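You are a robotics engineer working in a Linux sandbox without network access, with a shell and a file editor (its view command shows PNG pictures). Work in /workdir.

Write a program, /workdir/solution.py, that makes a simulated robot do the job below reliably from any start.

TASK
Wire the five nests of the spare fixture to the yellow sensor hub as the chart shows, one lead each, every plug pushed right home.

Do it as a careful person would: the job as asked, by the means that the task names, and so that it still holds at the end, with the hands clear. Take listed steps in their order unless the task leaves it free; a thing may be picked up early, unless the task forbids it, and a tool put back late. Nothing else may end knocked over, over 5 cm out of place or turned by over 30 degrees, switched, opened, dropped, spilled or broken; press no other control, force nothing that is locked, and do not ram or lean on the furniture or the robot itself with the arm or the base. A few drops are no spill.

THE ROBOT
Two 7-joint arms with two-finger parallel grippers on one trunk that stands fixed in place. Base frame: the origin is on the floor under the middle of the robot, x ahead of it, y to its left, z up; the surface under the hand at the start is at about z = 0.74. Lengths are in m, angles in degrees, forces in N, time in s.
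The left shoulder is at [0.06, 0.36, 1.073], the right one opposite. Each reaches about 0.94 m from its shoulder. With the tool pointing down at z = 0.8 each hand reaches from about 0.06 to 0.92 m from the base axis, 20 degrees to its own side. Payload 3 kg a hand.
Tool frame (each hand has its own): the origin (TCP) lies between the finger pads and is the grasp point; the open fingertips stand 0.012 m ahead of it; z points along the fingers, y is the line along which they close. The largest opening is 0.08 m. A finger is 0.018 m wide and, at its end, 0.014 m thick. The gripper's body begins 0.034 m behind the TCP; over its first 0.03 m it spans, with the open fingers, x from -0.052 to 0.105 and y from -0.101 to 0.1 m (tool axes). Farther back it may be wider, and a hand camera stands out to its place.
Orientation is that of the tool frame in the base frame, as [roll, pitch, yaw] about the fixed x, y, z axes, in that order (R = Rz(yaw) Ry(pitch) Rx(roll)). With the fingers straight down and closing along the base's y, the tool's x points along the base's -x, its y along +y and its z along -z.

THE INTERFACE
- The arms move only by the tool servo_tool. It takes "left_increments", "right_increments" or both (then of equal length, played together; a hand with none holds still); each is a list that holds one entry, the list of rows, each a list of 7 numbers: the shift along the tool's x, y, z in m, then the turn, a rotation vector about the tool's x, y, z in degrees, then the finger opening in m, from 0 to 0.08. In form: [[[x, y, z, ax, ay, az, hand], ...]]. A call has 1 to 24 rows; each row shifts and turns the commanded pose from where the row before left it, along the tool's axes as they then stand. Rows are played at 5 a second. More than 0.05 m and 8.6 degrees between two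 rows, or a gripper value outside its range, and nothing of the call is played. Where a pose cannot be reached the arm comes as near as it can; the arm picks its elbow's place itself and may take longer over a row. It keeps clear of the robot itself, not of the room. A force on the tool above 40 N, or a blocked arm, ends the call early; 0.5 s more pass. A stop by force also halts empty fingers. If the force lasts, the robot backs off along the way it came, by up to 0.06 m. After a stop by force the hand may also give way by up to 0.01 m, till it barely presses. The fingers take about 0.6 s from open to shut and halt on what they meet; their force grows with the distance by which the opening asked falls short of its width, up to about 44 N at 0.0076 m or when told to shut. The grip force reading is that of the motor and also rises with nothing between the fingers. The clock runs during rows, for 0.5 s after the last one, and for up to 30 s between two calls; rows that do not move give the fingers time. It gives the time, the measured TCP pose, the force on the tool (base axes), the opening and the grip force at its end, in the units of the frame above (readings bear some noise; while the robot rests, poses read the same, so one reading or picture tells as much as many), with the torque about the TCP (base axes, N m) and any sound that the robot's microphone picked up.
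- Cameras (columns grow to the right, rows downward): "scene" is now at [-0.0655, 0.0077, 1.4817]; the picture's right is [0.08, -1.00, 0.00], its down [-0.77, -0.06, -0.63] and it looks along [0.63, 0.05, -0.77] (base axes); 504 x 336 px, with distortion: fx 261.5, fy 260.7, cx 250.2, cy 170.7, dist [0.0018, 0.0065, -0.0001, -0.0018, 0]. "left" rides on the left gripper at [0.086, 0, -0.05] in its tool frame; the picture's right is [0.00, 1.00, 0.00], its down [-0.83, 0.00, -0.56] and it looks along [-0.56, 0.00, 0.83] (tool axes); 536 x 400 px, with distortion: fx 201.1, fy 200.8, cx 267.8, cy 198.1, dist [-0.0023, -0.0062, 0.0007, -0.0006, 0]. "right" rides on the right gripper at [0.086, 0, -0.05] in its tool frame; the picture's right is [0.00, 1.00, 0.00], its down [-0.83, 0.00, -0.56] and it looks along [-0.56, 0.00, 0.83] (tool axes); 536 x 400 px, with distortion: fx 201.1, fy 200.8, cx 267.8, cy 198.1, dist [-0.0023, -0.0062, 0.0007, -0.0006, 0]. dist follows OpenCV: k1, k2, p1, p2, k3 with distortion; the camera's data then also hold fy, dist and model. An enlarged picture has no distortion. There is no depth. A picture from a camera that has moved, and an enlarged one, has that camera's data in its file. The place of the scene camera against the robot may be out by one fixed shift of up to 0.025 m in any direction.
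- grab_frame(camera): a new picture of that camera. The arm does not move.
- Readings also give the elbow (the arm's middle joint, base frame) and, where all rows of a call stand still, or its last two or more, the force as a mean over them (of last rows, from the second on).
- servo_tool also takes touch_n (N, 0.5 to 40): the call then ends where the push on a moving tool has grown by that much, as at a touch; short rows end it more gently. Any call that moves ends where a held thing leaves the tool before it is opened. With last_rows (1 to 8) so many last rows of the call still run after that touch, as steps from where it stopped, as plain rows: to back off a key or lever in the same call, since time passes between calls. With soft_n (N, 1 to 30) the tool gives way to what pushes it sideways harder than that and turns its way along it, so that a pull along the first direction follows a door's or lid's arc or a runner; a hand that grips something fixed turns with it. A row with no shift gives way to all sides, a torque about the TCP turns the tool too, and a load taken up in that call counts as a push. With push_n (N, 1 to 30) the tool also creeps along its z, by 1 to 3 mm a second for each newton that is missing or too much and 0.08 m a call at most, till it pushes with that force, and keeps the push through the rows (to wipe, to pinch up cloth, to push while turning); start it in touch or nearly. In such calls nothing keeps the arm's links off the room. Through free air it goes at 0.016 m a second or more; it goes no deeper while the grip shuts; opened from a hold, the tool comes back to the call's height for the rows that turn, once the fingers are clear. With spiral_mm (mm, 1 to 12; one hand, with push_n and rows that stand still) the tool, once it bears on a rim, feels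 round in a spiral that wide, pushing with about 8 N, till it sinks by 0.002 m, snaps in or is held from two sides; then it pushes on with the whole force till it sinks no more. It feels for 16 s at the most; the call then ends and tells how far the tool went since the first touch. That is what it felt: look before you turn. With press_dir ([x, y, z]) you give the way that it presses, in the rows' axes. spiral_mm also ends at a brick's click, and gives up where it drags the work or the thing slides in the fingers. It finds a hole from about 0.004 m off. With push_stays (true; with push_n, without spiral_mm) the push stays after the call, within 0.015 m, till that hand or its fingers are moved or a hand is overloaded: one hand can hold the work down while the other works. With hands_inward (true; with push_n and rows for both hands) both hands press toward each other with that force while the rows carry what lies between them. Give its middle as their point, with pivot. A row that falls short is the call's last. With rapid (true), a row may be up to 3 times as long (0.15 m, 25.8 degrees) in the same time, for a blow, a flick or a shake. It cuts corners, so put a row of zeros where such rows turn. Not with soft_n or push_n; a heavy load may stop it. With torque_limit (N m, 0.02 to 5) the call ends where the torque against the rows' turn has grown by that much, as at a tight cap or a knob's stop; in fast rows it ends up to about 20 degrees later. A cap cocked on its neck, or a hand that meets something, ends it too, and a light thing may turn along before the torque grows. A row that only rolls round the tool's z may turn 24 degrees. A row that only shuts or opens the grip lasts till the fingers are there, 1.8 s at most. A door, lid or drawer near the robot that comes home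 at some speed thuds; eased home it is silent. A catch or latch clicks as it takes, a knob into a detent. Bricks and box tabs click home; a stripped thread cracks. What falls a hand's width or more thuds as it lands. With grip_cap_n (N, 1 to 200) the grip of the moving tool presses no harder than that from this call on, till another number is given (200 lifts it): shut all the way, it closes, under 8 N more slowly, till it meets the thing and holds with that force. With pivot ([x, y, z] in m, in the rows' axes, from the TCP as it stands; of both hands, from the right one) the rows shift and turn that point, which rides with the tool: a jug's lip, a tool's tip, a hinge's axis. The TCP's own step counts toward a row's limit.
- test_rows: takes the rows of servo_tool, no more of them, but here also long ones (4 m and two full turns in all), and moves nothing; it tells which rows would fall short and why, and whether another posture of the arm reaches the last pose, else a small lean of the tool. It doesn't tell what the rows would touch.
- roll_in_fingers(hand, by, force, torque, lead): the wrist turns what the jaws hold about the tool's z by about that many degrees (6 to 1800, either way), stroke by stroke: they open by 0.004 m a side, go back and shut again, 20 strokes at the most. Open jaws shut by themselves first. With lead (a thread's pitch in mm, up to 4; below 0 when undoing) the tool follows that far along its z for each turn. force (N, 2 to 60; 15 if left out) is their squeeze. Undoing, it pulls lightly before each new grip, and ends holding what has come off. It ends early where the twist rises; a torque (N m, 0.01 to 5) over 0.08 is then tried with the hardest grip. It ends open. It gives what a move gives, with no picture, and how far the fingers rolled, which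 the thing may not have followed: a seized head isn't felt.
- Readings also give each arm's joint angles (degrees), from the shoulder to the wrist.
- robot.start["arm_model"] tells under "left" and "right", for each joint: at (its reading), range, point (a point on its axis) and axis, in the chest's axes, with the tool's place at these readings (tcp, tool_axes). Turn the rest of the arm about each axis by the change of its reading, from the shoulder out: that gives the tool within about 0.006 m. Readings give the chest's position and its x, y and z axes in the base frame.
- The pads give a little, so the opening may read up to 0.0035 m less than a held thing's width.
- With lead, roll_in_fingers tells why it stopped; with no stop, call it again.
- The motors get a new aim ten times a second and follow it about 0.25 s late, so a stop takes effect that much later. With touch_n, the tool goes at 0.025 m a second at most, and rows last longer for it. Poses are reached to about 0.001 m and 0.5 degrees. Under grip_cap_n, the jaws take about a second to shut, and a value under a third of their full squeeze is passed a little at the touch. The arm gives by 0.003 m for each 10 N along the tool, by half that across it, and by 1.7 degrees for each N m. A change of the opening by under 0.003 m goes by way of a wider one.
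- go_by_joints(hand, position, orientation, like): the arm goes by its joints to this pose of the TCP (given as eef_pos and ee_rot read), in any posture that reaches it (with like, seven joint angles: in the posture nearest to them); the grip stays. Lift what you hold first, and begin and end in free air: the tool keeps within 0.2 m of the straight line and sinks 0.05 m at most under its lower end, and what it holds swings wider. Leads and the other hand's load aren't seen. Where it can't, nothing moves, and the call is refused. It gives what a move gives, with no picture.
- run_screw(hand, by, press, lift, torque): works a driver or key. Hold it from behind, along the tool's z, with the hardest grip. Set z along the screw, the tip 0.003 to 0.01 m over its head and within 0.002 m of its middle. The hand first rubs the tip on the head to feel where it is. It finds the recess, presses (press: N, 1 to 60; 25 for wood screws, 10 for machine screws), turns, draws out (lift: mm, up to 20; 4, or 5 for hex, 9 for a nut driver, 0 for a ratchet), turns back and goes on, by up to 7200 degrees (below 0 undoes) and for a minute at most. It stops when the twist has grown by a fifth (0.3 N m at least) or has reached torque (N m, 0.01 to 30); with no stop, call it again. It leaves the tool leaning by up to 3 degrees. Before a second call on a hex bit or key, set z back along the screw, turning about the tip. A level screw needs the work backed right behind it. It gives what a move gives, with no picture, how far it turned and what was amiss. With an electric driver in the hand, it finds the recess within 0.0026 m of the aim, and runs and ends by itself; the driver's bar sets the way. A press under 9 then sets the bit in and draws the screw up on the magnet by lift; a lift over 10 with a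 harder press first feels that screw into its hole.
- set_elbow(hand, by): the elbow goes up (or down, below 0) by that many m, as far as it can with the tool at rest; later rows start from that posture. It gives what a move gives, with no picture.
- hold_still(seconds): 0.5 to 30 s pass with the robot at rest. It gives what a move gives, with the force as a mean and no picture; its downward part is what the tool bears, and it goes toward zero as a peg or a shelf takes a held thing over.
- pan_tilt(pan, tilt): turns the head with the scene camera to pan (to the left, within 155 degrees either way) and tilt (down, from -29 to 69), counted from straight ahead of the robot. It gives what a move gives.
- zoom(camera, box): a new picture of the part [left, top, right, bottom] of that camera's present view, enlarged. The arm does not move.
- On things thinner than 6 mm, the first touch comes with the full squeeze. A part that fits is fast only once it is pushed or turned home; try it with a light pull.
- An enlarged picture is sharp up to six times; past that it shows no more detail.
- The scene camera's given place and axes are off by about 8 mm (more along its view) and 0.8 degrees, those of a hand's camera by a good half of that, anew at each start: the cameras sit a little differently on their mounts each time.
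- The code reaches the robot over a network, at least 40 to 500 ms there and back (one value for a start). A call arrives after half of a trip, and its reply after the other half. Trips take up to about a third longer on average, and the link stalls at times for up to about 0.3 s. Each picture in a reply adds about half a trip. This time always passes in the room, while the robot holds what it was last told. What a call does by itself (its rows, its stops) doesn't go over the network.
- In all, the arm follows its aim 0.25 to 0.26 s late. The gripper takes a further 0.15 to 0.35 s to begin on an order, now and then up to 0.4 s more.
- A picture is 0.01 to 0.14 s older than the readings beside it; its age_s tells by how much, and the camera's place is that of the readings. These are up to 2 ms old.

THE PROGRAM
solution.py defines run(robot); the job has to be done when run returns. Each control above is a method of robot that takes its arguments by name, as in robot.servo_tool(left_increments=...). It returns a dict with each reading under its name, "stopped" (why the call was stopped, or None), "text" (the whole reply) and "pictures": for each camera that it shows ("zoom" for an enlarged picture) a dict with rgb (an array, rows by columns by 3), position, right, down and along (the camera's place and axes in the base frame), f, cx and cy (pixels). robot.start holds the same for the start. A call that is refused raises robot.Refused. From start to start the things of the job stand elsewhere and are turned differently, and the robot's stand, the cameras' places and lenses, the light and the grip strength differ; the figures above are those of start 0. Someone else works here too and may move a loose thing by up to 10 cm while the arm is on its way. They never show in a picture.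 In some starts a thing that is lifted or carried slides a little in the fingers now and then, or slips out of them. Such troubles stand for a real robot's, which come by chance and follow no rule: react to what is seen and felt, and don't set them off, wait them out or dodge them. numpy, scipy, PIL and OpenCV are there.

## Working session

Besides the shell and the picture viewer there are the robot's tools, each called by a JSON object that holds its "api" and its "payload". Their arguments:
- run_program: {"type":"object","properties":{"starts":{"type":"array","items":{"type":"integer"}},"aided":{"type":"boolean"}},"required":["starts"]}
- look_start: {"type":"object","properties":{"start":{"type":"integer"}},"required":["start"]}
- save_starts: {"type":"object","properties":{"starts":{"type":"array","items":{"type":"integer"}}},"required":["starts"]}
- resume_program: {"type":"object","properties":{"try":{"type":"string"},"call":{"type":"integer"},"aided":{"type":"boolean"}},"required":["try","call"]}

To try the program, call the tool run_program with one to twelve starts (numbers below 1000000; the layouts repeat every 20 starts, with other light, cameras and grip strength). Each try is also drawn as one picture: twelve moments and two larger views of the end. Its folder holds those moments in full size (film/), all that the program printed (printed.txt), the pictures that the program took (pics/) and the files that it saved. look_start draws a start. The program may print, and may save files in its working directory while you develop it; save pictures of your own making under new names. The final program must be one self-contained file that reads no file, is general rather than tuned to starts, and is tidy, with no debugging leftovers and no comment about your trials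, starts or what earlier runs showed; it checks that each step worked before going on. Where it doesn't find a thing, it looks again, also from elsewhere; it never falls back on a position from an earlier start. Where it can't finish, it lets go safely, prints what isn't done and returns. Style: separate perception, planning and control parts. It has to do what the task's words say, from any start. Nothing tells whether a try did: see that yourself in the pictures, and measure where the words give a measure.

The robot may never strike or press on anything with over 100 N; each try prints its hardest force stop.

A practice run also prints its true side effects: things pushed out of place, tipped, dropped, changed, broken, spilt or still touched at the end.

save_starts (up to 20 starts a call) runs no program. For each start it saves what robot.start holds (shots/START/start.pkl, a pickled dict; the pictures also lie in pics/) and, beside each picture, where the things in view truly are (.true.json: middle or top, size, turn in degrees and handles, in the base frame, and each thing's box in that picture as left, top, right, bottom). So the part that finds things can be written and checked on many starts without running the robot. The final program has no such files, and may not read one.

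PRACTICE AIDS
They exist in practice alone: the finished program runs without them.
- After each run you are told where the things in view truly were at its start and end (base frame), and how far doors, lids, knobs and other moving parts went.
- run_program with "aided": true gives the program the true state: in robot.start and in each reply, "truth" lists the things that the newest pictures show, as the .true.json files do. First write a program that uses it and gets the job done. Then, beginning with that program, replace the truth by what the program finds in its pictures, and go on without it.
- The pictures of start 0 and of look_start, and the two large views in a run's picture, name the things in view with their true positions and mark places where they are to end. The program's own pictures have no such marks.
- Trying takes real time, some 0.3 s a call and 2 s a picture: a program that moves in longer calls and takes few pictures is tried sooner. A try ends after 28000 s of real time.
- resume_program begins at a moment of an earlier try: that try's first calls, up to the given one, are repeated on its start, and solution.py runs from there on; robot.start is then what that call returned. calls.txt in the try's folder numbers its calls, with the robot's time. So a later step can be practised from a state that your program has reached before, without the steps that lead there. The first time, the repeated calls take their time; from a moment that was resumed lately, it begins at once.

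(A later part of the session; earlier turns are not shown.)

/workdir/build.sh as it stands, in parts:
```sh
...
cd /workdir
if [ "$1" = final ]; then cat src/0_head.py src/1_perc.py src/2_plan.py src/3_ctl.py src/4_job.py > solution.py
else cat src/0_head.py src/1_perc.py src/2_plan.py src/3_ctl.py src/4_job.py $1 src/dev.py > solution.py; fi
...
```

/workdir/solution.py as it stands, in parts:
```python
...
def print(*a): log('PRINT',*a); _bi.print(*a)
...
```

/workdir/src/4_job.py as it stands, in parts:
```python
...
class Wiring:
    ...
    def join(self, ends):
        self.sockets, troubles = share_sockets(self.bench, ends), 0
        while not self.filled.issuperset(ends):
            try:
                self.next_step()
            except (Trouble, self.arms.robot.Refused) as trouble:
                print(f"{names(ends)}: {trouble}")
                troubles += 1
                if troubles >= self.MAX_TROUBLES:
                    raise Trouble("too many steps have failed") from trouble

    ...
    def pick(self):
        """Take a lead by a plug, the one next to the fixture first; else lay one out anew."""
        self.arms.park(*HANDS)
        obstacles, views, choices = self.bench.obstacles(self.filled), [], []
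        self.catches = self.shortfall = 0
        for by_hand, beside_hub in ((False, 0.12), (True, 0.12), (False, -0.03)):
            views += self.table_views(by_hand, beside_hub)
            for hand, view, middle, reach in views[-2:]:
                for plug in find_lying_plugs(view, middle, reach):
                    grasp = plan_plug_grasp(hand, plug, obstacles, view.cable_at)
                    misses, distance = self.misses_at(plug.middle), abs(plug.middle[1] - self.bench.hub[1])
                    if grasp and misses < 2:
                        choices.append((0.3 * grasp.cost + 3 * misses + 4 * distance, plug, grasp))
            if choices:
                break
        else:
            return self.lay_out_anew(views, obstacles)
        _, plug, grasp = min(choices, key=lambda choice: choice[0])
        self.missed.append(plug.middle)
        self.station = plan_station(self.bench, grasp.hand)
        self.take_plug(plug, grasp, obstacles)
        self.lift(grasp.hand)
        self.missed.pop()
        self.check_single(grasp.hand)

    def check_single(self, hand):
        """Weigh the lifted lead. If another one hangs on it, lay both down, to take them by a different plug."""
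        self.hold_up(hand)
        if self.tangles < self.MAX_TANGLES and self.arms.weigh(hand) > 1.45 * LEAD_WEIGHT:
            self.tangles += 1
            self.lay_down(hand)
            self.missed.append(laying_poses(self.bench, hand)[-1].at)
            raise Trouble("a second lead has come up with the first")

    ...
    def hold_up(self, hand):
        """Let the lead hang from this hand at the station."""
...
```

```bash
cd /workdir && cp -r src src_028 && python3 - <<'E'
p='src/4_job.py'; s=open(p).read()
s=s.replace('''        self.missed.pop()
        self.check_single(grasp.hand)
''','''        self.missed.pop()
        self.check_single(grasp.hand)
        self.hold_up(grasp.hand)
        self.check_single(grasp.hand)
''')
s=s.replace('''different plug."""
        self.hold_up(hand)
''','''different plug."""
''')
s=s.replace("except (Trouble, self.arms.robot.Refused) as trouble:","except (Trouble, self.arms.robot.Refused, np.linalg.LinAlgError) as trouble:")
open(p,'w').write(s)
E
./build.sh final; python3 - <<'E'
import ast,re,collections
src=open('/workdir/solution.py').read(); t=ast.parse(src)
print(len(src.splitlines()),'lines; long:',[i+1 for i,l in enumerate(src.splitlines()) if len(l)>120])
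words=collections.Counter(re.findall(r'[A-Za-z_]\w*',src))
defs=[n.name for n in ast.walk(t) if isinstance(n,(ast.FunctionDef,ast.ClassDef))]
defs+=[a.asname or a.name for n in ast.walk(t) if isinstance(n,(ast.Import,ast.ImportFrom)) for a in n.names]
defs+=[n.id for n in ast.walk(t) if isinstance(n,ast.Name) and isinstance(n.ctx,ast.Store)]
defs+=[n.attr for n in ast.walk(t) if isinstance(n,ast.Attribute) and isinstance(n.ctx,ast.Store)]
print('once only:',sorted({d for d in defs if words[d]<2}))
for f in ast.walk(t):
    if isinstance(f,ast.FunctionDef):
        used={n.id for n in ast.walk(f) if isinstance(n,ast.Name) and isinstance(n.ctx,ast.Load)}
        st={n.id for n in ast.walk(f) if isinstance(n,ast.Name) and isinstance(n.ctx,ast.Store)}|{a.arg for a in f.args.args}
        u=st-used-{'_','self','cls'}
        if u: print('unused in',f.name,u)
E
grep -n "truth\|open(\|pickle\|#" solution.py; sed -n '/def pick(self)/,/def take_plug/p' solution.py
```

```text
1583 lines; long: []
once only: ['__post_init__', 'run']
57:# -------------------------------------------------------------------------------- perception
154:# The chart seen flat: a yellow label's width, height, pitch and left edge; the sheet's corners.
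595:# ---------------------------------------------------------------------------------- planning
934:# ----------------------------------------------------------------------------------- control
1065:# ----------------------------------------------------------------------------------- the job
1221:    # Taking a lead from the table
1371:    # Getting both plugs into the fingers at the right slant
1464:    # Plugging
    def pick(self):
        """Take a lead by a plug, the one next to the fixture first; else lay one out anew."""
        self.arms.park(*HANDS)
        obstacles, views, choices = self.bench.obstacles(self.filled), [], []
        self.catches = self.shortfall = 0
        for by_hand, beside_hub in ((False, 0.12), (True, 0.12), (False, -0.03)):
            views += self.table_views(by_hand, beside_hub)
            for hand, view, middle, reach in views[-2:]:
                for plug in find_lying_plugs(view, middle, reach):
                    grasp = plan_plug_grasp(hand, plug, obstacles, view.cable_at)
                    misses, distance = self.misses_at(plug.middle), abs(plug.middle[1] - self.bench.hub[1])
                    if grasp and misses < 2:
                        choices.append((0.3 * grasp.cost + 3 * misses + 4 * distance, plug, grasp))
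            if choices:
                break
        else:
            return self.lay_out_anew(views, obstacles)
        _, plug, grasp = min(choices, key=lambda choice: choice[0])
        self.missed.append(plug.middle)
        self.station = plan_station(self.bench, grasp.hand)
        self.take_plug(plug, grasp, obstacles)
        self.lift(grasp.hand)
        self.missed.pop()
        self.check_single(grasp.hand)
        self.hold_up(grasp.hand)
        self.check_single(grasp.hand)

    def check_single(self, hand):
        """Weigh the lifted lead. If another one hangs on it, lay both down, to take them by a different plug."""
        if self.tangles < self.MAX_TANGLES and self.arms.weigh(hand) > 1.45 * LEAD_WEIGHT:
            self.tangles += 1
            self.lay_down(hand)
            self.missed.append(laying_poses(self.bench, hand)[-1].at)
            raise Trouble("a second lead has come up with the first")

    def take_plug(self, plug, grasp, obstacles):
```

{"api": "run_program", "payload": {"starts": [200,203,205,206,207,210,211,212,213,214,215,217], "aided": false}}

```text
start 200: the program ran to its end; ended at 1842 s after 948 calls; force stops 1, the hardest at 40 N; side effects: none; picture: runs/029_start200/film.png
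truly, at the start (base frame, m): sensor lead middle [0.559, 0.531, 0.743]; sensor plug middle [0.706, 0.466, 0.747], turned -119.0 degrees; sensor plug middle [0.636, 0.464, 0.747], turned -119.0 degrees; sensor lead middle [0.446, 0.417, 0.743]; sensor plug middle [0.605, 0.398, 0.747], turned -102.0 degrees; sensor plug middle [0.538, 0.375, 0.747], turned -102.0 degrees; sensor lead middle [0.497, 0.335, 0.743]; sensor plug middle [0.656, 0.313, 0.747], turned -103.0 degrees; sensor plug middle [0.589, 0.292, 0.747], turned -103.0 degrees; sensor lead middle [0.613, -0.274, 0.743]; sensor plug middle [0.727, -0.17, 0.747], turned -52.0 degrees; sensor plug middle [0.702, -0.235, 0.747], turned -52.0 degrees; sensor lead middle [0.487, -0.316, 0.743]; sensor plug middle [0.625, -0.396, 0.747], turned -126.0 degrees; sensor plug middle [0.556, -0.391, 0.747], turned -126.0 degrees
truly, at the end (base frame, m): sensor lead middle [0.421, -0.029, 0.828]; sensor plug middle [0.518, -0.083, 0.79], turned 169.0 degrees; sensor plug middle [0.433, 0.075, 0.79], turned -102.0 degrees; sensor lead middle [0.515, -0.093, 0.824]; sensor plug middle [0.518, 0.01, 0.79], turned 102.0 degrees; sensor plug middle [0.433, -0.088, 0.79], turned -10.0 degrees; sensor lead middle [0.45, 0.098, 0.838]; sensor plug middle [0.433, -0.034, 0.79], turned -13.0 degrees; sensor plug middle [0.518, 0.196, 0.79], turned 122.0 degrees; sensor lead middle [0.482, -0.053, 0.902]; sensor plug middle [0.518, -0.176, 0.79], turned 65.0 degrees; sensor plug middle [0.433, 0.02, 0.79], turned -167.0 degrees; sensor lead middle [0.514, 0.161, 0.827]; sensor plug middle [0.433, 0.128, 0.79], turned -170.0 degrees; sensor plug middle [0.519, 0.104, 0.79], turned 65.0 degrees
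nest 3 to hub E: the fingers did not close on a lying plug
nest 2 to hub A: a move ended early: stopped in row 11 (right hand): the held thing left the tool; the commanded pose is now the measured one
nest 4 to hub B: from close by, the plug is gone or has no room round it
nest 5 to hub C: from close by, the plug is gone or has no room round it
nest 5 to hub C: the caught plug has slid in the fingers
nest 5 to hub C: the caught plug has slid in the fingers
All five leads are wired.

start 203: the program ran to its end; ended at 1509 s after 781 calls; force stops 0; side effects: none; picture: runs/029_start203/film.png
truly, at the start (base frame, m): sensor lead middle [0.711, 0.405, 0.743]; sensor plug middle [0.871, 0.408, 0.747], turned -94.0 degrees; sensor plug middle [0.808, 0.377, 0.747], turned -94.0 degrees; sensor lead middle [0.553, 0.386, 0.743]; sensor plug middle [0.706, 0.341, 0.747], turned -111.0 degrees; sensor plug middle [0.637, 0.33, 0.747], turned -111.0 degrees; sensor lead middle [0.602, 0.266, 0.743]; sensor plug middle [0.761, 0.288, 0.747], turned -88.0 degrees; sensor plug middle [0.702, 0.249, 0.747], turned -88.0 degrees; sensor lead middle [0.707, -0.324, 0.743]; sensor plug middle [0.845, -0.244, 0.747], turned -65.0 degrees; sensor plug middle [0.806, -0.302, 0.747], turned -65.0 degrees; sensor lead middle [0.559, -0.378, 0.743]; sensor plug middle [0.703, -0.448, 0.747], turned -121.0 degrees; sensor plug middle [0.633, -0.448, 0.747], turned -121.0 degrees
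truly, at the end (base frame, m): sensor lead middle [0.522, 0.058, 0.84]; sensor plug middle [0.532, -0.083, 0.79], turned -11.0 degrees; sensor plug middle [0.618, 0.146, 0.79], turned 144.0 degrees; sensor lead middle [0.536, -0.036, 0.817]; sensor plug middle [0.532, -0.137, 0.791], turned -9.0 degrees; sensor plug middle [0.618, -0.04, 0.79], turned 145.0 degrees; sensor lead middle [0.517, -0.074, 0.825]; sensor plug middle [0.618, -0.133, 0.79], turned 170.0 degrees; sensor plug middle [0.533, 0.025, 0.79], turned -99.0 degrees; sensor lead middle [0.521, 0.026, 0.818]; sensor plug middle [0.618, 0.053, 0.79], turned 61.0 degrees; sensor plug middle [0.533, 0.078, 0.79], turned -170.0 degrees; sensor lead middle [0.619, -0.106, 0.862]; sensor plug middle [0.533, -0.03, 0.79], turned -168.0 degrees; sensor plug middle [0.618, -0.226, 0.79], turned 58.0 degrees
nest 1 to hub D: a move ended early: out of reach
nest 1 to hub D: a move ended early: out of reach
All five leads are wired.

start 205: the program ran to its end; ended at 1821 s after 930 calls; force stops 0; side effects: none; picture: runs/029_start205/film.png
truly, at the start (base frame, m): sensor lead middle [0.498, 0.277, 0.744]; sensor plug middle [0.64, 0.349, 0.747], turned -67.0 degrees; sensor plug middle [0.599, 0.292, 0.747], turned -70.0 degrees; sensor lead middle [0.684, 0.234, 0.743]; sensor plug middle [0.843, 0.252, 0.747], turned -89.0 degrees; sensor plug middle [0.784, 0.215, 0.747], turned -89.0 degrees; sensor lead middle [0.505, 0.188, 0.743]; sensor plug middle [0.66, 0.149, 0.747], turned -109.0 degrees; sensor plug middle [0.592, 0.136, 0.747], turned -110.0 degrees; sensor lead middle [0.557, -0.468, 0.743]; sensor plug middle [0.7, -0.397, 0.747], turned -69.0 degrees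; sensor plug middle [0.657, -0.452, 0.747], turned -69.0 degrees; sensor lead middle [0.629, -0.525, 0.743]; sensor plug middle [0.769, -0.449, 0.747], turned -67.0 degrees; sensor plug middle [0.728, -0.505, 0.747], turned -67.0 degrees
truly, at the end (base frame, m): sensor lead middle [0.574, -0.2, 0.837]; sensor plug middle [0.532, -0.13, 0.79], turned -99.0 degrees; sensor plug middle [0.618, -0.326, 0.79], turned 172.0 degrees; sensor lead middle [0.533, -0.084, 0.821]; sensor plug middle [0.618, -0.047, 0.79], turned 168.0 degrees; sensor plug middle [0.533, -0.022, 0.79], turned -98.0 degrees; sensor lead middle [0.522, -0.045, 0.837]; sensor plug middle [0.532, -0.183, 0.79], turned -12.0 degrees; sensor plug middle [0.618, 0.046, 0.79], turned 146.0 degrees; sensor lead middle [0.623, -0.126, 0.859]; sensor plug middle [0.533, -0.076, 0.79], turned -169.0 degrees; sensor plug middle [0.618, -0.232, 0.79], turned 59.0 degrees; sensor lead middle [0.544, -0.128, 0.815]; sensor plug middle [0.533, -0.237, 0.79], turned -124.0 degrees; sensor plug middle [0.618, -0.14, 0.79], turned -169.0 degrees
nest 3 to hub E: a move ended early: out of reach
nest 5 to hub C: the plug does not go home
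nest 5 to hub C: from close by, no plug is seen to hang still
All five leads are wired.

start 206: the program ran to its end; ended at 1600 s after 791 calls; force stops 0; side effects: none; picture: runs/029_start206/film.png
truly, at the start (base frame, m): sensor lead middle [0.509, 0.463, 0.743]; sensor plug middle [0.668, 0.476, 0.747], turned -91.0 degrees; sensor plug middle [0.608, 0.441, 0.747], turned -91.0 degrees; sensor lead middle [0.402, 0.38, 0.743]; sensor plug middle [0.559, 0.407, 0.747], turned -86.0 degrees; sensor plug middle [0.502, 0.366, 0.747], turned -86.0 degrees; sensor lead middle [0.507, 0.28, 0.743]; sensor plug middle [0.643, 0.341, 0.747], turned -57.0 degrees; sensor plug middle [0.614, 0.291, 0.747], turned -58.0 degrees; sensor lead middle [0.465, -0.273, 0.743]; sensor plug middle [0.62, -0.237, 0.747], turned -82.0 degrees; sensor plug middle [0.566, -0.28, 0.747], turned -82.0 degrees; sensor lead middle [0.535, -0.401, 0.743]; sensor plug middle [0.683, -0.341, 0.747], turned -73.0 degrees; sensor plug middle [0.636, -0.393, 0.747], turned -73.0 degrees; wiring chart middle [0.845, -0.077, 0.873], turned -107.0 degrees
truly, at the end (base frame, m): sensor lead middle [0.425, -0.033, 0.821]; sensor plug middle [0.518, -0.083, 0.79], turned 149.0 degrees; sensor plug middle [0.433, 0.075, 0.79], turned -79.0 degrees; sensor lead middle [0.425, 0.009, 0.808]; sensor plug middle [0.432, -0.088, 0.79], turned -10.0 degrees; sensor plug middle [0.517, 0.01, 0.791], turned 145.0 degrees; sensor lead middle [0.467, -0.071, 0.848]; sensor plug middle [0.434, 0.02, 0.79], turned -143.0 degrees; sensor plug middle [0.517, -0.176, 0.79], turned -146.0 degrees; sensor lead middle [0.48, 0.074, 0.841]; sensor plug middle [0.518, 0.196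, 0.79], turned -10.0 degrees; sensor plug middle [0.433, -0.034, 0.79], turned -56.0 degrees; sensor lead middle [0.514, 0.171, 0.83]; sensor plug middle [0.433, 0.128, 0.79], turned -169.0 degrees; sensor plug middle [0.518, 0.103, 0.79], turned 61.0 degrees
All five leads are wired.

start 207: the program ran to its end; ended at 1953 s after 942 calls; force stops 0; side effects: none; picture: runs/029_start207/film.png
truly, at the start (base frame, m): sensor lead middle [0.549, 0.463, 0.743]; sensor plug middle [0.705, 0.495, 0.747], turned -84.0 degrees; sensor plug middle [0.65, 0.453, 0.747], turned -84.0 degrees; sensor lead middle [0.61, 0.344, 0.743]; sensor plug middle [0.748, 0.424, 0.747], turned -65.0 degrees; sensor plug middle [0.709, 0.367, 0.747], turned -65.0 degrees; sensor lead middle [0.686, 0.306, 0.746]; sensor plug middle [0.836, 0.348, 0.747], turned -74.0 degrees; sensor plug middle [0.788, 0.297, 0.747], turned -74.0 degrees; sensor lead middle [0.59, -0.179, 0.749]; sensor plug middle [0.726, -0.255, 0.747], turned -120.0 degrees; sensor plug middle [0.655, -0.257, 0.747], turned -120.0 degrees; sensor lead middle [0.638, -0.36, 0.743]; sensor plug middle [0.798, -0.365, 0.747], turned -97.0 degrees; sensor plug middle [0.734, -0.393, 0.747], turned -97.0 degrees
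truly, at the end (base frame, m): sensor lead middle [0.663, 0.071, 0.843]; sensor plug middle [0.669, 0.196, 0.79], turned 102.0 degrees; sensor plug middle [0.583, -0.034, 0.79], turned -10.0 degrees; sensor lead middle [0.595, 0.056, 0.815]; sensor plug middle [0.668, 0.103, 0.79], turned -10.0 degrees; sensor plug middle [0.583, 0.128, 0.79], turned -34.0 degrees; sensor lead middle [0.677, -0.076, 0.809]; sensor plug middle [0.668, 0.01, 0.79], turned -102.0 degrees; sensor plug middle [0.583, -0.088, 0.79], turned -10.0 degrees; sensor lead middle [0.59, -0.006, 0.835]; sensor plug middle [0.668, -0.083, 0.79], turned 56.0 degrees; sensor plug middle [0.583, 0.074, 0.79], turned -166.0 degrees; sensor lead middle [0.584, -0.104, 0.828]; sensor plug middle [0.668, -0.176, 0.79], turned 36.0 degrees; sensor plug middle [0.583, 0.02, 0.79], turned -168.0 degrees
nest 1 to hub D: a move ended early: stopped in row 14 (left hand): the held thing left the tool; the commanded pose is now the measured one
nest 5 to hub C: a move ended early: stopped in row 17 (right hand): the held thing left the tool; the commanded pose is now the measured one
nest 5 to hub C: the caught plug does not lie well in the fingers
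nest 5 to hub C: a move ended early: stopped in row 14 (right hand): the held thing left the tool; the commanded pose is now the measured one
nest 5 to hub C: a move ended early: stopped in row 14 (right hand): the held thing left the tool; the commanded pose is now the measured one
All five leads are wired.

start 210: the program ran to its end; ended at 1776 s after 909 calls; force stops 0; side effects: none; picture: runs/029_start210/film.png
truly, at the start (base frame, m): sensor lead middle [0.562, 0.443, 0.743]; sensor plug middle [0.721, 0.447, 0.747], turned -94.0 degrees; sensor plug middle [0.659, 0.415, 0.747], turned -94.0 degrees; sensor lead middle [0.44, 0.362, 0.743]; sensor plug middle [0.599, 0.344, 0.747], turned -102.0 degrees; sensor plug middle [0.533, 0.321, 0.747], turned -102.0 degrees; sensor lead middle [0.522, 0.291, 0.743]; sensor plug middle [0.682, 0.277, 0.747], turned -102.0 degrees; sensor plug middle [0.616, 0.255, 0.747], turned -102.0 degrees; sensor lead middle [0.522, -0.287, 0.743]; sensor plug middle [0.682, -0.294, 0.747], turned -103.0 degrees; sensor plug middle [0.616, -0.316, 0.747], turned -103.0 degrees; sensor lead middle [0.496, -0.383, 0.743]; sensor plug middle [0.656, -0.389, 0.747], turned -97.0 degrees; sensor plug middle [0.591, -0.417, 0.747], turned -97.0 degrees; wiring chart middle [0.849, -0.052, 0.873], turned -95.0 degrees
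truly, at the end (base frame, m): sensor lead middle [0.512, 0.008, 0.842]; sensor plug middle [0.518, 0.146, 0.79], turned 99.0 degrees; sensor plug middle [0.433, -0.083, 0.79], turned -34.0 degrees; sensor lead middle [0.428, 0.027, 0.806]; sensor plug middle [0.518, 0.053, 0.79], turned 158.0 degrees; sensor plug middle [0.433, 0.078, 0.79], turned -83.0 degrees; sensor lead middle [0.432, -0.042, 0.82]; sensor plug middle [0.432, -0.138, 0.791], turned -9.0 degrees; sensor plug middle [0.518, -0.04, 0.79], turned 145.0 degrees; sensor lead middle [0.515, -0.104, 0.857]; sensor plug middle [0.433, -0.03, 0.79], turned -169.0 degrees; sensor plug middle [0.518, -0.226, 0.79], turned 69.0 degrees; sensor lead middle [0.454, -0.03, 0.811]; sensor plug middle [0.518, -0.133, 0.79], turned 55.0 degrees; sensor plug middle [0.433, 0.024, 0.79], turned 1.0 degrees
nest 2 to hub A: a move ended early: stopped in row 17 (left hand): the held thing left the tool; the commanded pose is now the measured one
nest 4 to hub B: a move ended early: stopped in row 10 (left hand): the held thing left the tool; the commanded pose is now the measured one
nest 1 to hub D: the lead has slipped out
nest 1 to hub D: from close by, the plug is gone or has no room round it
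nest 1 to hub D: a move ended early: stopped in row 20 (right hand): the held thing left the tool; the commanded pose is now the measured one
nest 5 to hub C: from close by, the plug is gone or has no room round it
All five leads are wired.

start 211: the program ran to its end; ended at 1706 s after 772 calls; force stops 0; side effects: none; picture: runs/029_start211/film.png
truly, at the start (base frame, m): sensor lead middle [0.589, 0.374, 0.743]; sensor plug middle [0.745, 0.339, 0.747], turned -108.0 degrees; sensor plug middle [0.677, 0.323, 0.747], turned -108.0 degrees; sensor lead middle [0.492, 0.306, 0.743]; sensor plug middle [0.636, 0.235, 0.747], turned -122.0 degrees; sensor plug middle [0.566, 0.236, 0.747], turned -122.0 degrees; sensor lead middle [0.704, 0.239, 0.743]; sensor plug middle [0.852, 0.177, 0.747], turned -118.0 degrees; sensor plug middle [0.782, 0.174, 0.747], turned -118.0 degrees; sensor lead middle [0.645, -0.419, 0.743]; sensor plug middle [0.805, -0.415, 0.747], turned -94.0 degrees; sensor plug middle [0.742, -0.447, 0.747], turned -94.0 degrees; sensor lead middle [0.49, -0.596, 0.743]; sensor plug middle [0.617, -0.5, 0.747], turned -58.0 degrees; sensor plug middle [0.585, -0.562, 0.747], turned -58.0 degrees; wiring chart middle [0.921, -0.152, 0.873], turned -83.0 degrees
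truly, at the end (base frame, m): sensor lead middle [0.538, -0.243, 0.883]; sensor plug middle [0.618, -0.325, 0.79], turned 172.0 degrees; sensor plug middle [0.533, -0.13, 0.79], turned -99.0 degrees; sensor lead middle [0.555, -0.186, 0.829]; sensor plug middle [0.618, -0.233, 0.79], turned 170.0 degrees; sensor plug middle [0.533, -0.076, 0.79], turned -100.0 degrees; sensor lead middle [0.525, -0.075, 0.807]; sensor plug middle [0.618, -0.047, 0.79], turned 173.0 degrees; sensor plug middle [0.533, -0.021, 0.79], turned -101.0 degrees; sensor lead middle [0.608, -0.256, 0.849]; sensor plug middle [0.618, -0.141, 0.791], turned 177.0 degrees; sensor plug middle [0.534, -0.239, 0.79], turned -121.0 degrees; sensor lead middle [0.526, -0.037, 0.859]; sensor plug middle [0.532, -0.184, 0.79], turned -79.0 degrees; sensor plug middle [0.618, 0.046, 0.79], turned 11.0 degrees
All five leads are wired.

start 212: the program ran to its end; ended at 1598 s after 743 calls; force stops 0; side effects: none; picture: runs/029_start212/film.png
truly, at the start (base frame, m): sensor lead middle [0.554, 0.378, 0.743]; sensor plug middle [0.709, 0.417, 0.747], turned -81.0 degrees; sensor plug middle [0.655, 0.372, 0.747], turned -81.0 degrees; sensor lead middle [0.707, 0.287, 0.743]; sensor plug middle [0.867, 0.299, 0.747], turned -91.0 degrees; sensor plug middle [0.806, 0.264, 0.747], turned -91.0 degrees; sensor lead middle [0.448, 0.269, 0.743]; sensor plug middle [0.604, 0.236, 0.747], turned -107.0 degrees; sensor plug middle [0.536, 0.219, 0.747], turned -107.0 degrees; sensor lead middle [0.526, -0.349, 0.743]; sensor plug middle [0.679, -0.3, 0.747], turned -78.0 degrees; sensor plug middle [0.628, -0.348, 0.747], turned -78.0 degrees; sensor lead middle [0.642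, -0.285, 0.758]; sensor plug middle [0.78, -0.361, 0.747], turned -125.0 degrees; sensor plug middle [0.711, -0.356, 0.747], turned -125.0 degrees
truly, at the end (base frame, m): sensor lead middle [0.608, 0.014, 0.854]; sensor plug middle [0.618, 0.146, 0.79], turned 116.0 degrees; sensor plug middle [0.533, -0.084, 0.79], turned -11.0 degrees; sensor lead middle [0.522, -0.083, 0.832]; sensor plug middle [0.618, -0.133, 0.79], turned 168.0 degrees; sensor plug middle [0.533, 0.025, 0.79], turned -99.0 degrees; sensor lead middle [0.53, -0.044, 0.843]; sensor plug middle [0.533, -0.138, 0.79], turned -9.0 degrees; sensor plug middle [0.617, -0.039, 0.791], turned 127.0 degrees; sensor lead middle [0.594, 0.109, 0.831]; sensor plug middle [0.533, 0.078, 0.79], turned -169.0 degrees; sensor plug middle [0.618, 0.053, 0.79], turned 33.0 degrees; sensor lead middle [0.537, -0.137, 0.897]; sensor plug middle [0.618, -0.226, 0.79], turned 75.0 degrees; sensor plug middle [0.533, -0.03, 0.79], turned -166.0 degrees
All five leads are wired.

start 213: the program ran to its end; ended at 1517 s after 737 calls; force stops 0; side effects: none; picture: runs/029_start213/film.png
truly, at the start (base frame, m): sensor lead middle [0.665, 0.337, 0.743]; sensor plug middle [0.815, 0.392, 0.747], turned -76.0 degrees; sensor plug middle [0.766, 0.342, 0.747], turned -76.0 degrees; sensor lead middle [0.541, 0.299, 0.744]; sensor plug middle [0.701, 0.297, 0.748], turned -94.0 degrees; sensor plug middle [0.638, 0.268, 0.747], turned -96.0 degrees; sensor lead middle [0.701, 0.197, 0.743]; sensor plug middle [0.84, 0.261, 0.747], turned -60.0 degrees; sensor plug middle [0.806, 0.2, 0.747], turned -60.0 degrees; sensor lead middle [0.546, -0.312, 0.743]; sensor plug middle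 [0.703, -0.344, 0.747], turned -113.0 degrees; sensor plug middle [0.633, -0.354, 0.747], turned -113.0 degrees; sensor lead middle [0.641, -0.5, 0.743]; sensor plug middle [0.783, -0.427, 0.747], turned -68.0 degrees; sensor plug middle [0.741, -0.483, 0.747], turned -68.0 degrees
truly, at the end (base frame, m): sensor lead middle [0.61, -0.037, 0.85]; sensor plug middle [0.618, 0.096, 0.79], turned 120.0 degrees; sensor plug middle [0.533, -0.134, 0.79], turned -12.0 degrees; sensor lead middle [0.589, -0.172, 0.834]; sensor plug middle [0.533, -0.08, 0.79], turned -99.0 degrees; sensor plug middle [0.618, -0.276, 0.79], turned 169.0 degrees; sensor lead middle [0.576, 0.04, 0.814]; sensor plug middle [0.533, 0.028, 0.79], turned -141.0 degrees; sensor plug middle [0.618, 0.003, 0.79], turned -166.0 degrees; sensor lead middle [0.576, -0.081, 0.833]; sensor plug middle [0.533, -0.026, 0.79], turned 133.0 degrees; sensor plug middle [0.618, -0.183, 0.79], turned 101.0 degrees; sensor lead middle [0.562, -0.069, 0.856]; sensor plug middle [0.533, -0.188, 0.79], turned -126.0 degrees; sensor plug middle [0.618, -0.09, 0.79], turned -171.0 degrees
All five leads are wired.

start 214: the program ran to its end; ended at 1544 s after 737 calls; force stops 0; side effects: none; picture: runs/029_start214/film.png
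truly, at the start (base frame, m): sensor lead middle [0.562, 0.363, 0.743]; sensor plug middle [0.722, 0.358, 0.747], turned -97.0 degrees; sensor plug middle [0.658, 0.33, 0.747], turned -97.0 degrees; sensor lead middle [0.464, 0.301, 0.743]; sensor plug middle [0.623, 0.286, 0.747], turned -101.0 degrees; sensor plug middle [0.557, 0.262, 0.747], turned -101.0 degrees; sensor lead middle [0.548, 0.232, 0.743]; sensor plug middle [0.706, 0.255, 0.747], turned -90.0 degrees; sensor plug middle [0.647, 0.219, 0.747], turned -90.0 degrees; sensor lead middle [0.515, -0.335, 0.743]; sensor plug middle [0.675, -0.346, 0.747], turned -100.0 degrees; sensor plug middle [0.609, -0.372, 0.747], turned -100.0 degrees; sensor lead middle [0.51, -0.419, 0.743]; sensor plug middle [0.669, -0.436, 0.747], turned -101.0 degrees; sensor plug middle [0.603, -0.459, 0.747], turned -101.0 degrees
truly, at the end (base frame, m): sensor lead middle [0.544, -0.161, 0.853]; sensor plug middle [0.483, -0.08, 0.79], turned -100.0 degrees; sensor plug middle [0.568, -0.276, 0.79], turned 168.0 degrees; sensor lead middle [0.482, -0.035, 0.809]; sensor plug middle [0.568, 0.003, 0.79], turned 170.0 degrees; sensor plug middle [0.483, 0.029, 0.79], turned -99.0 degrees; sensor lead middle [0.567, -0.194, 0.826]; sensor plug middle [0.568, -0.09, 0.79], turned 101.0 degrees; sensor plug middle [0.483, -0.188, 0.79], turned -13.0 degrees; sensor lead middle [0.546, -0.041, 0.862]; sensor plug middle [0.568, 0.096, 0.79], turned -11.0 degrees; sensor plug middle [0.483, -0.133, 0.79], turned -57.0 degrees; sensor lead middle [0.54, -0.057, 0.889]; sensor plug middle [0.568, -0.183, 0.79], turned 58.0 degrees; sensor plug middle [0.483, -0.026, 0.79], turned -168.0 degrees
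All five leads are wired.

start 215: the program ran to its end; ended at 1480 s after 749 calls; force stops 0; side effects: none; picture: runs/029_start215/film.png
truly, at the start (base frame, m): sensor lead middle [0.404, 0.314, 0.743]; sensor plug middle [0.564, 0.322, 0.747], turned -93.0 degrees; sensor plug middle [0.502, 0.288, 0.747], turned -93.0 degrees; sensor lead middle [0.446, 0.268, 0.743]; sensor plug middle [0.607, 0.275, 0.747], turned -101.0 degrees; sensor plug middle [0.541, 0.25, 0.747], turned -101.0 degrees; sensor lead middle [0.542, 0.149, 0.743]; sensor plug middle [0.692, 0.203, 0.747], turned -73.0 degrees; sensor plug middle [0.645, 0.151, 0.747], turned -73.0 degrees; sensor lead middle [0.467, -0.45, 0.743]; sensor plug middle [0.619, -0.402, 0.747], turned -78.0 degrees; sensor plug middle [0.568, -0.45, 0.747], turned -78.0 degrees; sensor lead middle [0.451, -0.601, 0.743]; sensor plug middle [0.583, -0.511, 0.747], turned -61.0 degrees; sensor plug middle [0.548, -0.572, 0.747], turned -61.0 degrees; wiring chart middle [0.836, -0.045, 0.873], turned -93.0 degrees
truly, at the end (base frame, m): sensor lead middle [0.433, -0.248, 0.876]; sensor plug middle [0.518, -0.326, 0.79], turned 169.0 degrees; sensor plug middle [0.433, -0.13, 0.79], turned -101.0 degrees; sensor lead middle [0.478, -0.158, 0.816]; sensor plug middle [0.433, -0.076, 0.79], turned -102.0 degrees; sensor plug middle [0.518, -0.233, 0.79], turned -179.0 degrees; sensor lead middle [0.452, -0.067, 0.838]; sensor plug middle [0.433, -0.184, 0.79], turned 12.0 degrees; sensor plug middle [0.518, 0.046, 0.79], turned 123.0 degrees; sensor lead middle [0.48, -0.219, 0.819]; sensor plug middle [0.518, -0.14, 0.79], turned -8.0 degrees; sensor plug middle [0.433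, -0.238, 0.79], turned -58.0 degrees; sensor lead middle [0.42, -0.064, 0.802]; sensor plug middle [0.518, -0.047, 0.79], turned 57.0 degrees; sensor plug middle [0.433, -0.022, 0.79], turned -166.0 degrees
All five leads are wired.

start 217: the program ran to its end; ended at 1507 s after 753 calls; force stops 0; side effects: none; picture: runs/029_start217/film.png
truly, at the start (base frame, m): sensor lead middle [0.669, 0.425, 0.743]; sensor plug middle [0.823, 0.38, 0.747], turned -112.0 degrees; sensor plug middle [0.753, 0.369, 0.747], turned -112.0 degrees; sensor lead middle [0.61, 0.318, 0.743]; sensor plug middle [0.769, 0.305, 0.747], turned -100.0 degrees; sensor plug middle [0.704, 0.28, 0.747], turned -100.0 degrees; sensor lead middle [0.517, 0.089, 0.743]; sensor plug middle [0.637, 0.195, 0.747], turned -54.0 degrees; sensor plug middle [0.61, 0.13, 0.747], turned -54.0 degrees; sensor lead middle [0.585, -0.373, 0.745]; sensor plug middle [0.745, -0.331, 0.747], turned -79.0 degrees; sensor plug middle [0.679, -0.389, 0.748], turned -82.0 degrees; sensor lead middle [0.643, -0.416, 0.743]; sensor plug middle [0.798, -0.391, 0.747], turned -86.0 degrees; sensor plug middle [0.745, -0.428, 0.747], turned -87.0 degrees
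truly, at the end (base frame, m): sensor lead middle [0.582, -0.198, 0.872]; sensor plug middle [0.668, -0.276, 0.79], turned 168.0 degrees; sensor plug middle [0.584, -0.08, 0.79], turned -100.0 degrees; sensor lead middle [0.669, -0.046, 0.846]; sensor plug middle [0.668, 0.096, 0.79], turned 101.0 degrees; sensor plug middle [0.583, -0.134, 0.79], turned -12.0 degrees; sensor lead middle [0.63, -0.164, 0.797]; sensor plug middle [0.583, -0.188, 0.79], turned -10.0 degrees; sensor plug middle [0.669, -0.09, 0.79], turned -35.0 degrees; sensor lead middle [0.673, -0.076, 0.851]; sensor plug middle [0.583, -0.026, 0.79], turned -170.0 degrees; sensor plug middle [0.668, -0.183, 0.79], turned 61.0 degrees; sensor lead middle [0.608, -0.013, 0.819]; sensor plug middle [0.668, 0.003, 0.79], turned -123.0 degrees; sensor plug middle [0.583, 0.028, 0.79], turned 168.0 degrees
All five leads are wired.
```

```bash
cd /workdir && cp solution.py solution_029.py && ls runs/029_start200 && head -5 runs/029_start200/calls.txt | cut -c1-250 && grep -n -i "force\|40 N" runs/029_start200/calls.txt | grep -v "as much as was asked" | head -8 | cut -c1-330; echo; for s in 203 205; do grep -n "out of reach" runs/029_start$s/calls.txt | head -12 | cut -c1-300; done; for r in runs/029_*; do echo -n "${r:14}: thud $(grep -c thud $r/calls.txt) pop $(grep -c 'heard: pop' $r/calls.txt) left $(grep -c 'left the tool' $r/calls.txt); "; done
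```

```text
calls.txt
film
film.png
pics
printed.txt
solution.py
1 0.9 s servo_tool
2 5.9 s servo_tool
3 7.4 s go_by_joints
4 8.5 s hold_still
5 8.5 s grab_frame

200: thud 0 pop 0 left 0; 203: thud 0 pop 0 left 0; 205: thud 0 pop 0 left 0; 206: thud 0 pop 0 left 0; 207: thud 0 pop 0 left 0; 210: thud 0 pop 0 left 0; 211: thud 0 pop 0 left 0; 212: thud 0 pop 0 left 0; 213: thud 0 pop 0 left 0; 214: thud 0 pop 0 left 0; 215: thud 0 pop 0 left 0; 217: thud 0 pop 0 left 0; 
```

View /workdir/runs/029_start200/film.png

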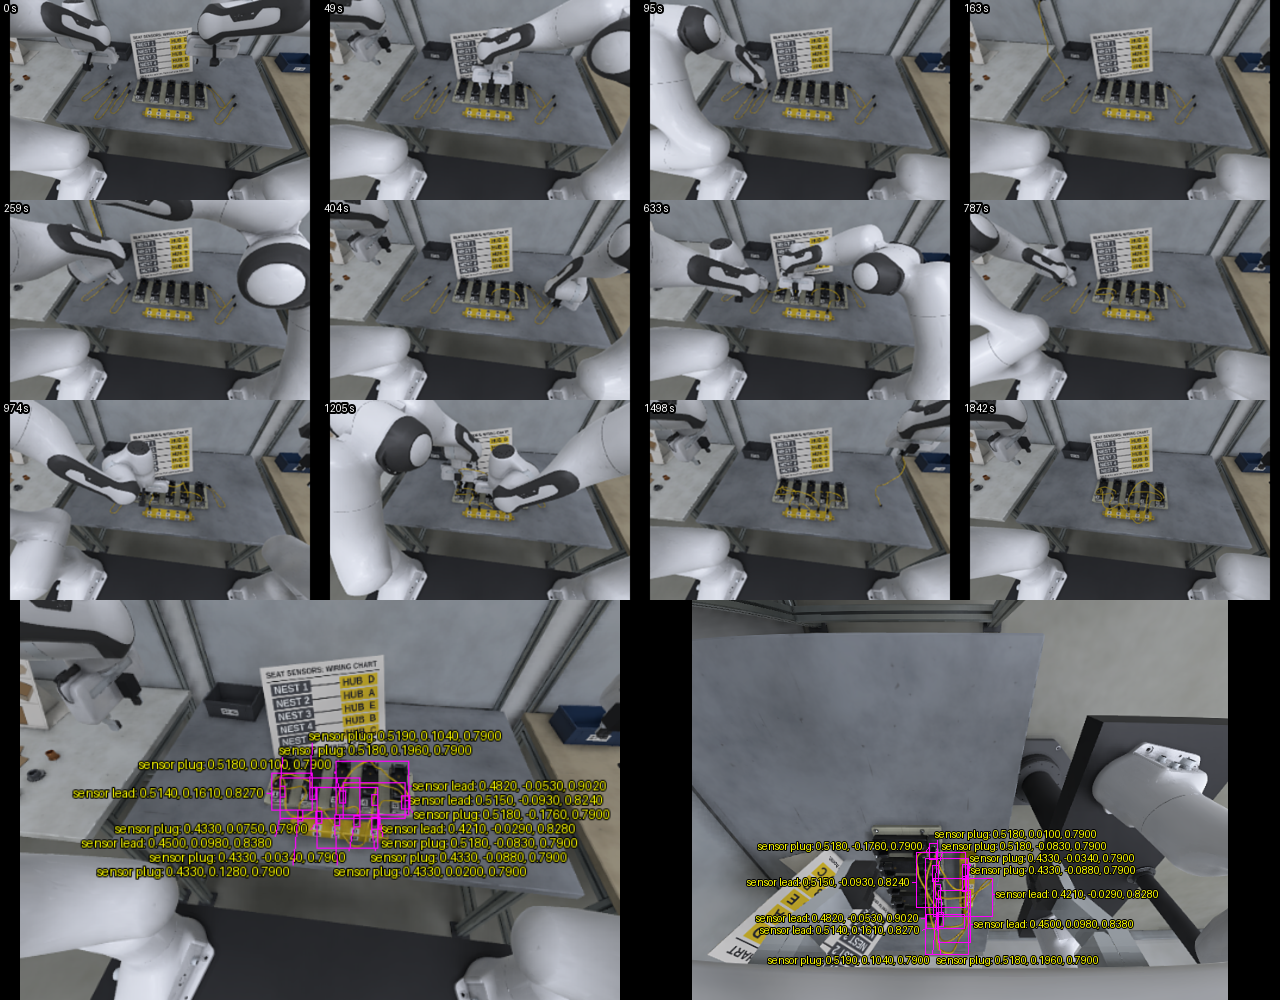

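```bash
cd /workdir && cmp solution.py solution_029.py && wc -l solution.py && ls && ls runs | tail -15
```

```text
1583 solution.py
body.py
build.sh
geo.py
lib.py
mont.py
mot.py
pics
runs
shots
show.sh
solution.py
solution_029.py
src
src_016
src_020
src_023
src_024
src_025
src_027
src_028
start0
t1.py
t10.py
t11.py
t12.py
t13.py
t14.py
t15.py
t16.py
t17.py
t18.py
t19.py
t2.py
t20.py
t21.py
t22.py
t23.py
t24.py
t25.py
t26.py
t27.py
t3.py
t4.py
t5.py
t6.py
t7.py
t8.py
t9.py
t_sock.py
tmp
028_start178
028_start182
028_start198
029_start200
029_start203
029_start205
029_start206
029_start207
029_start210
029_start211
029_start212
029_start213
029_start214
029_start215
029_start217
```

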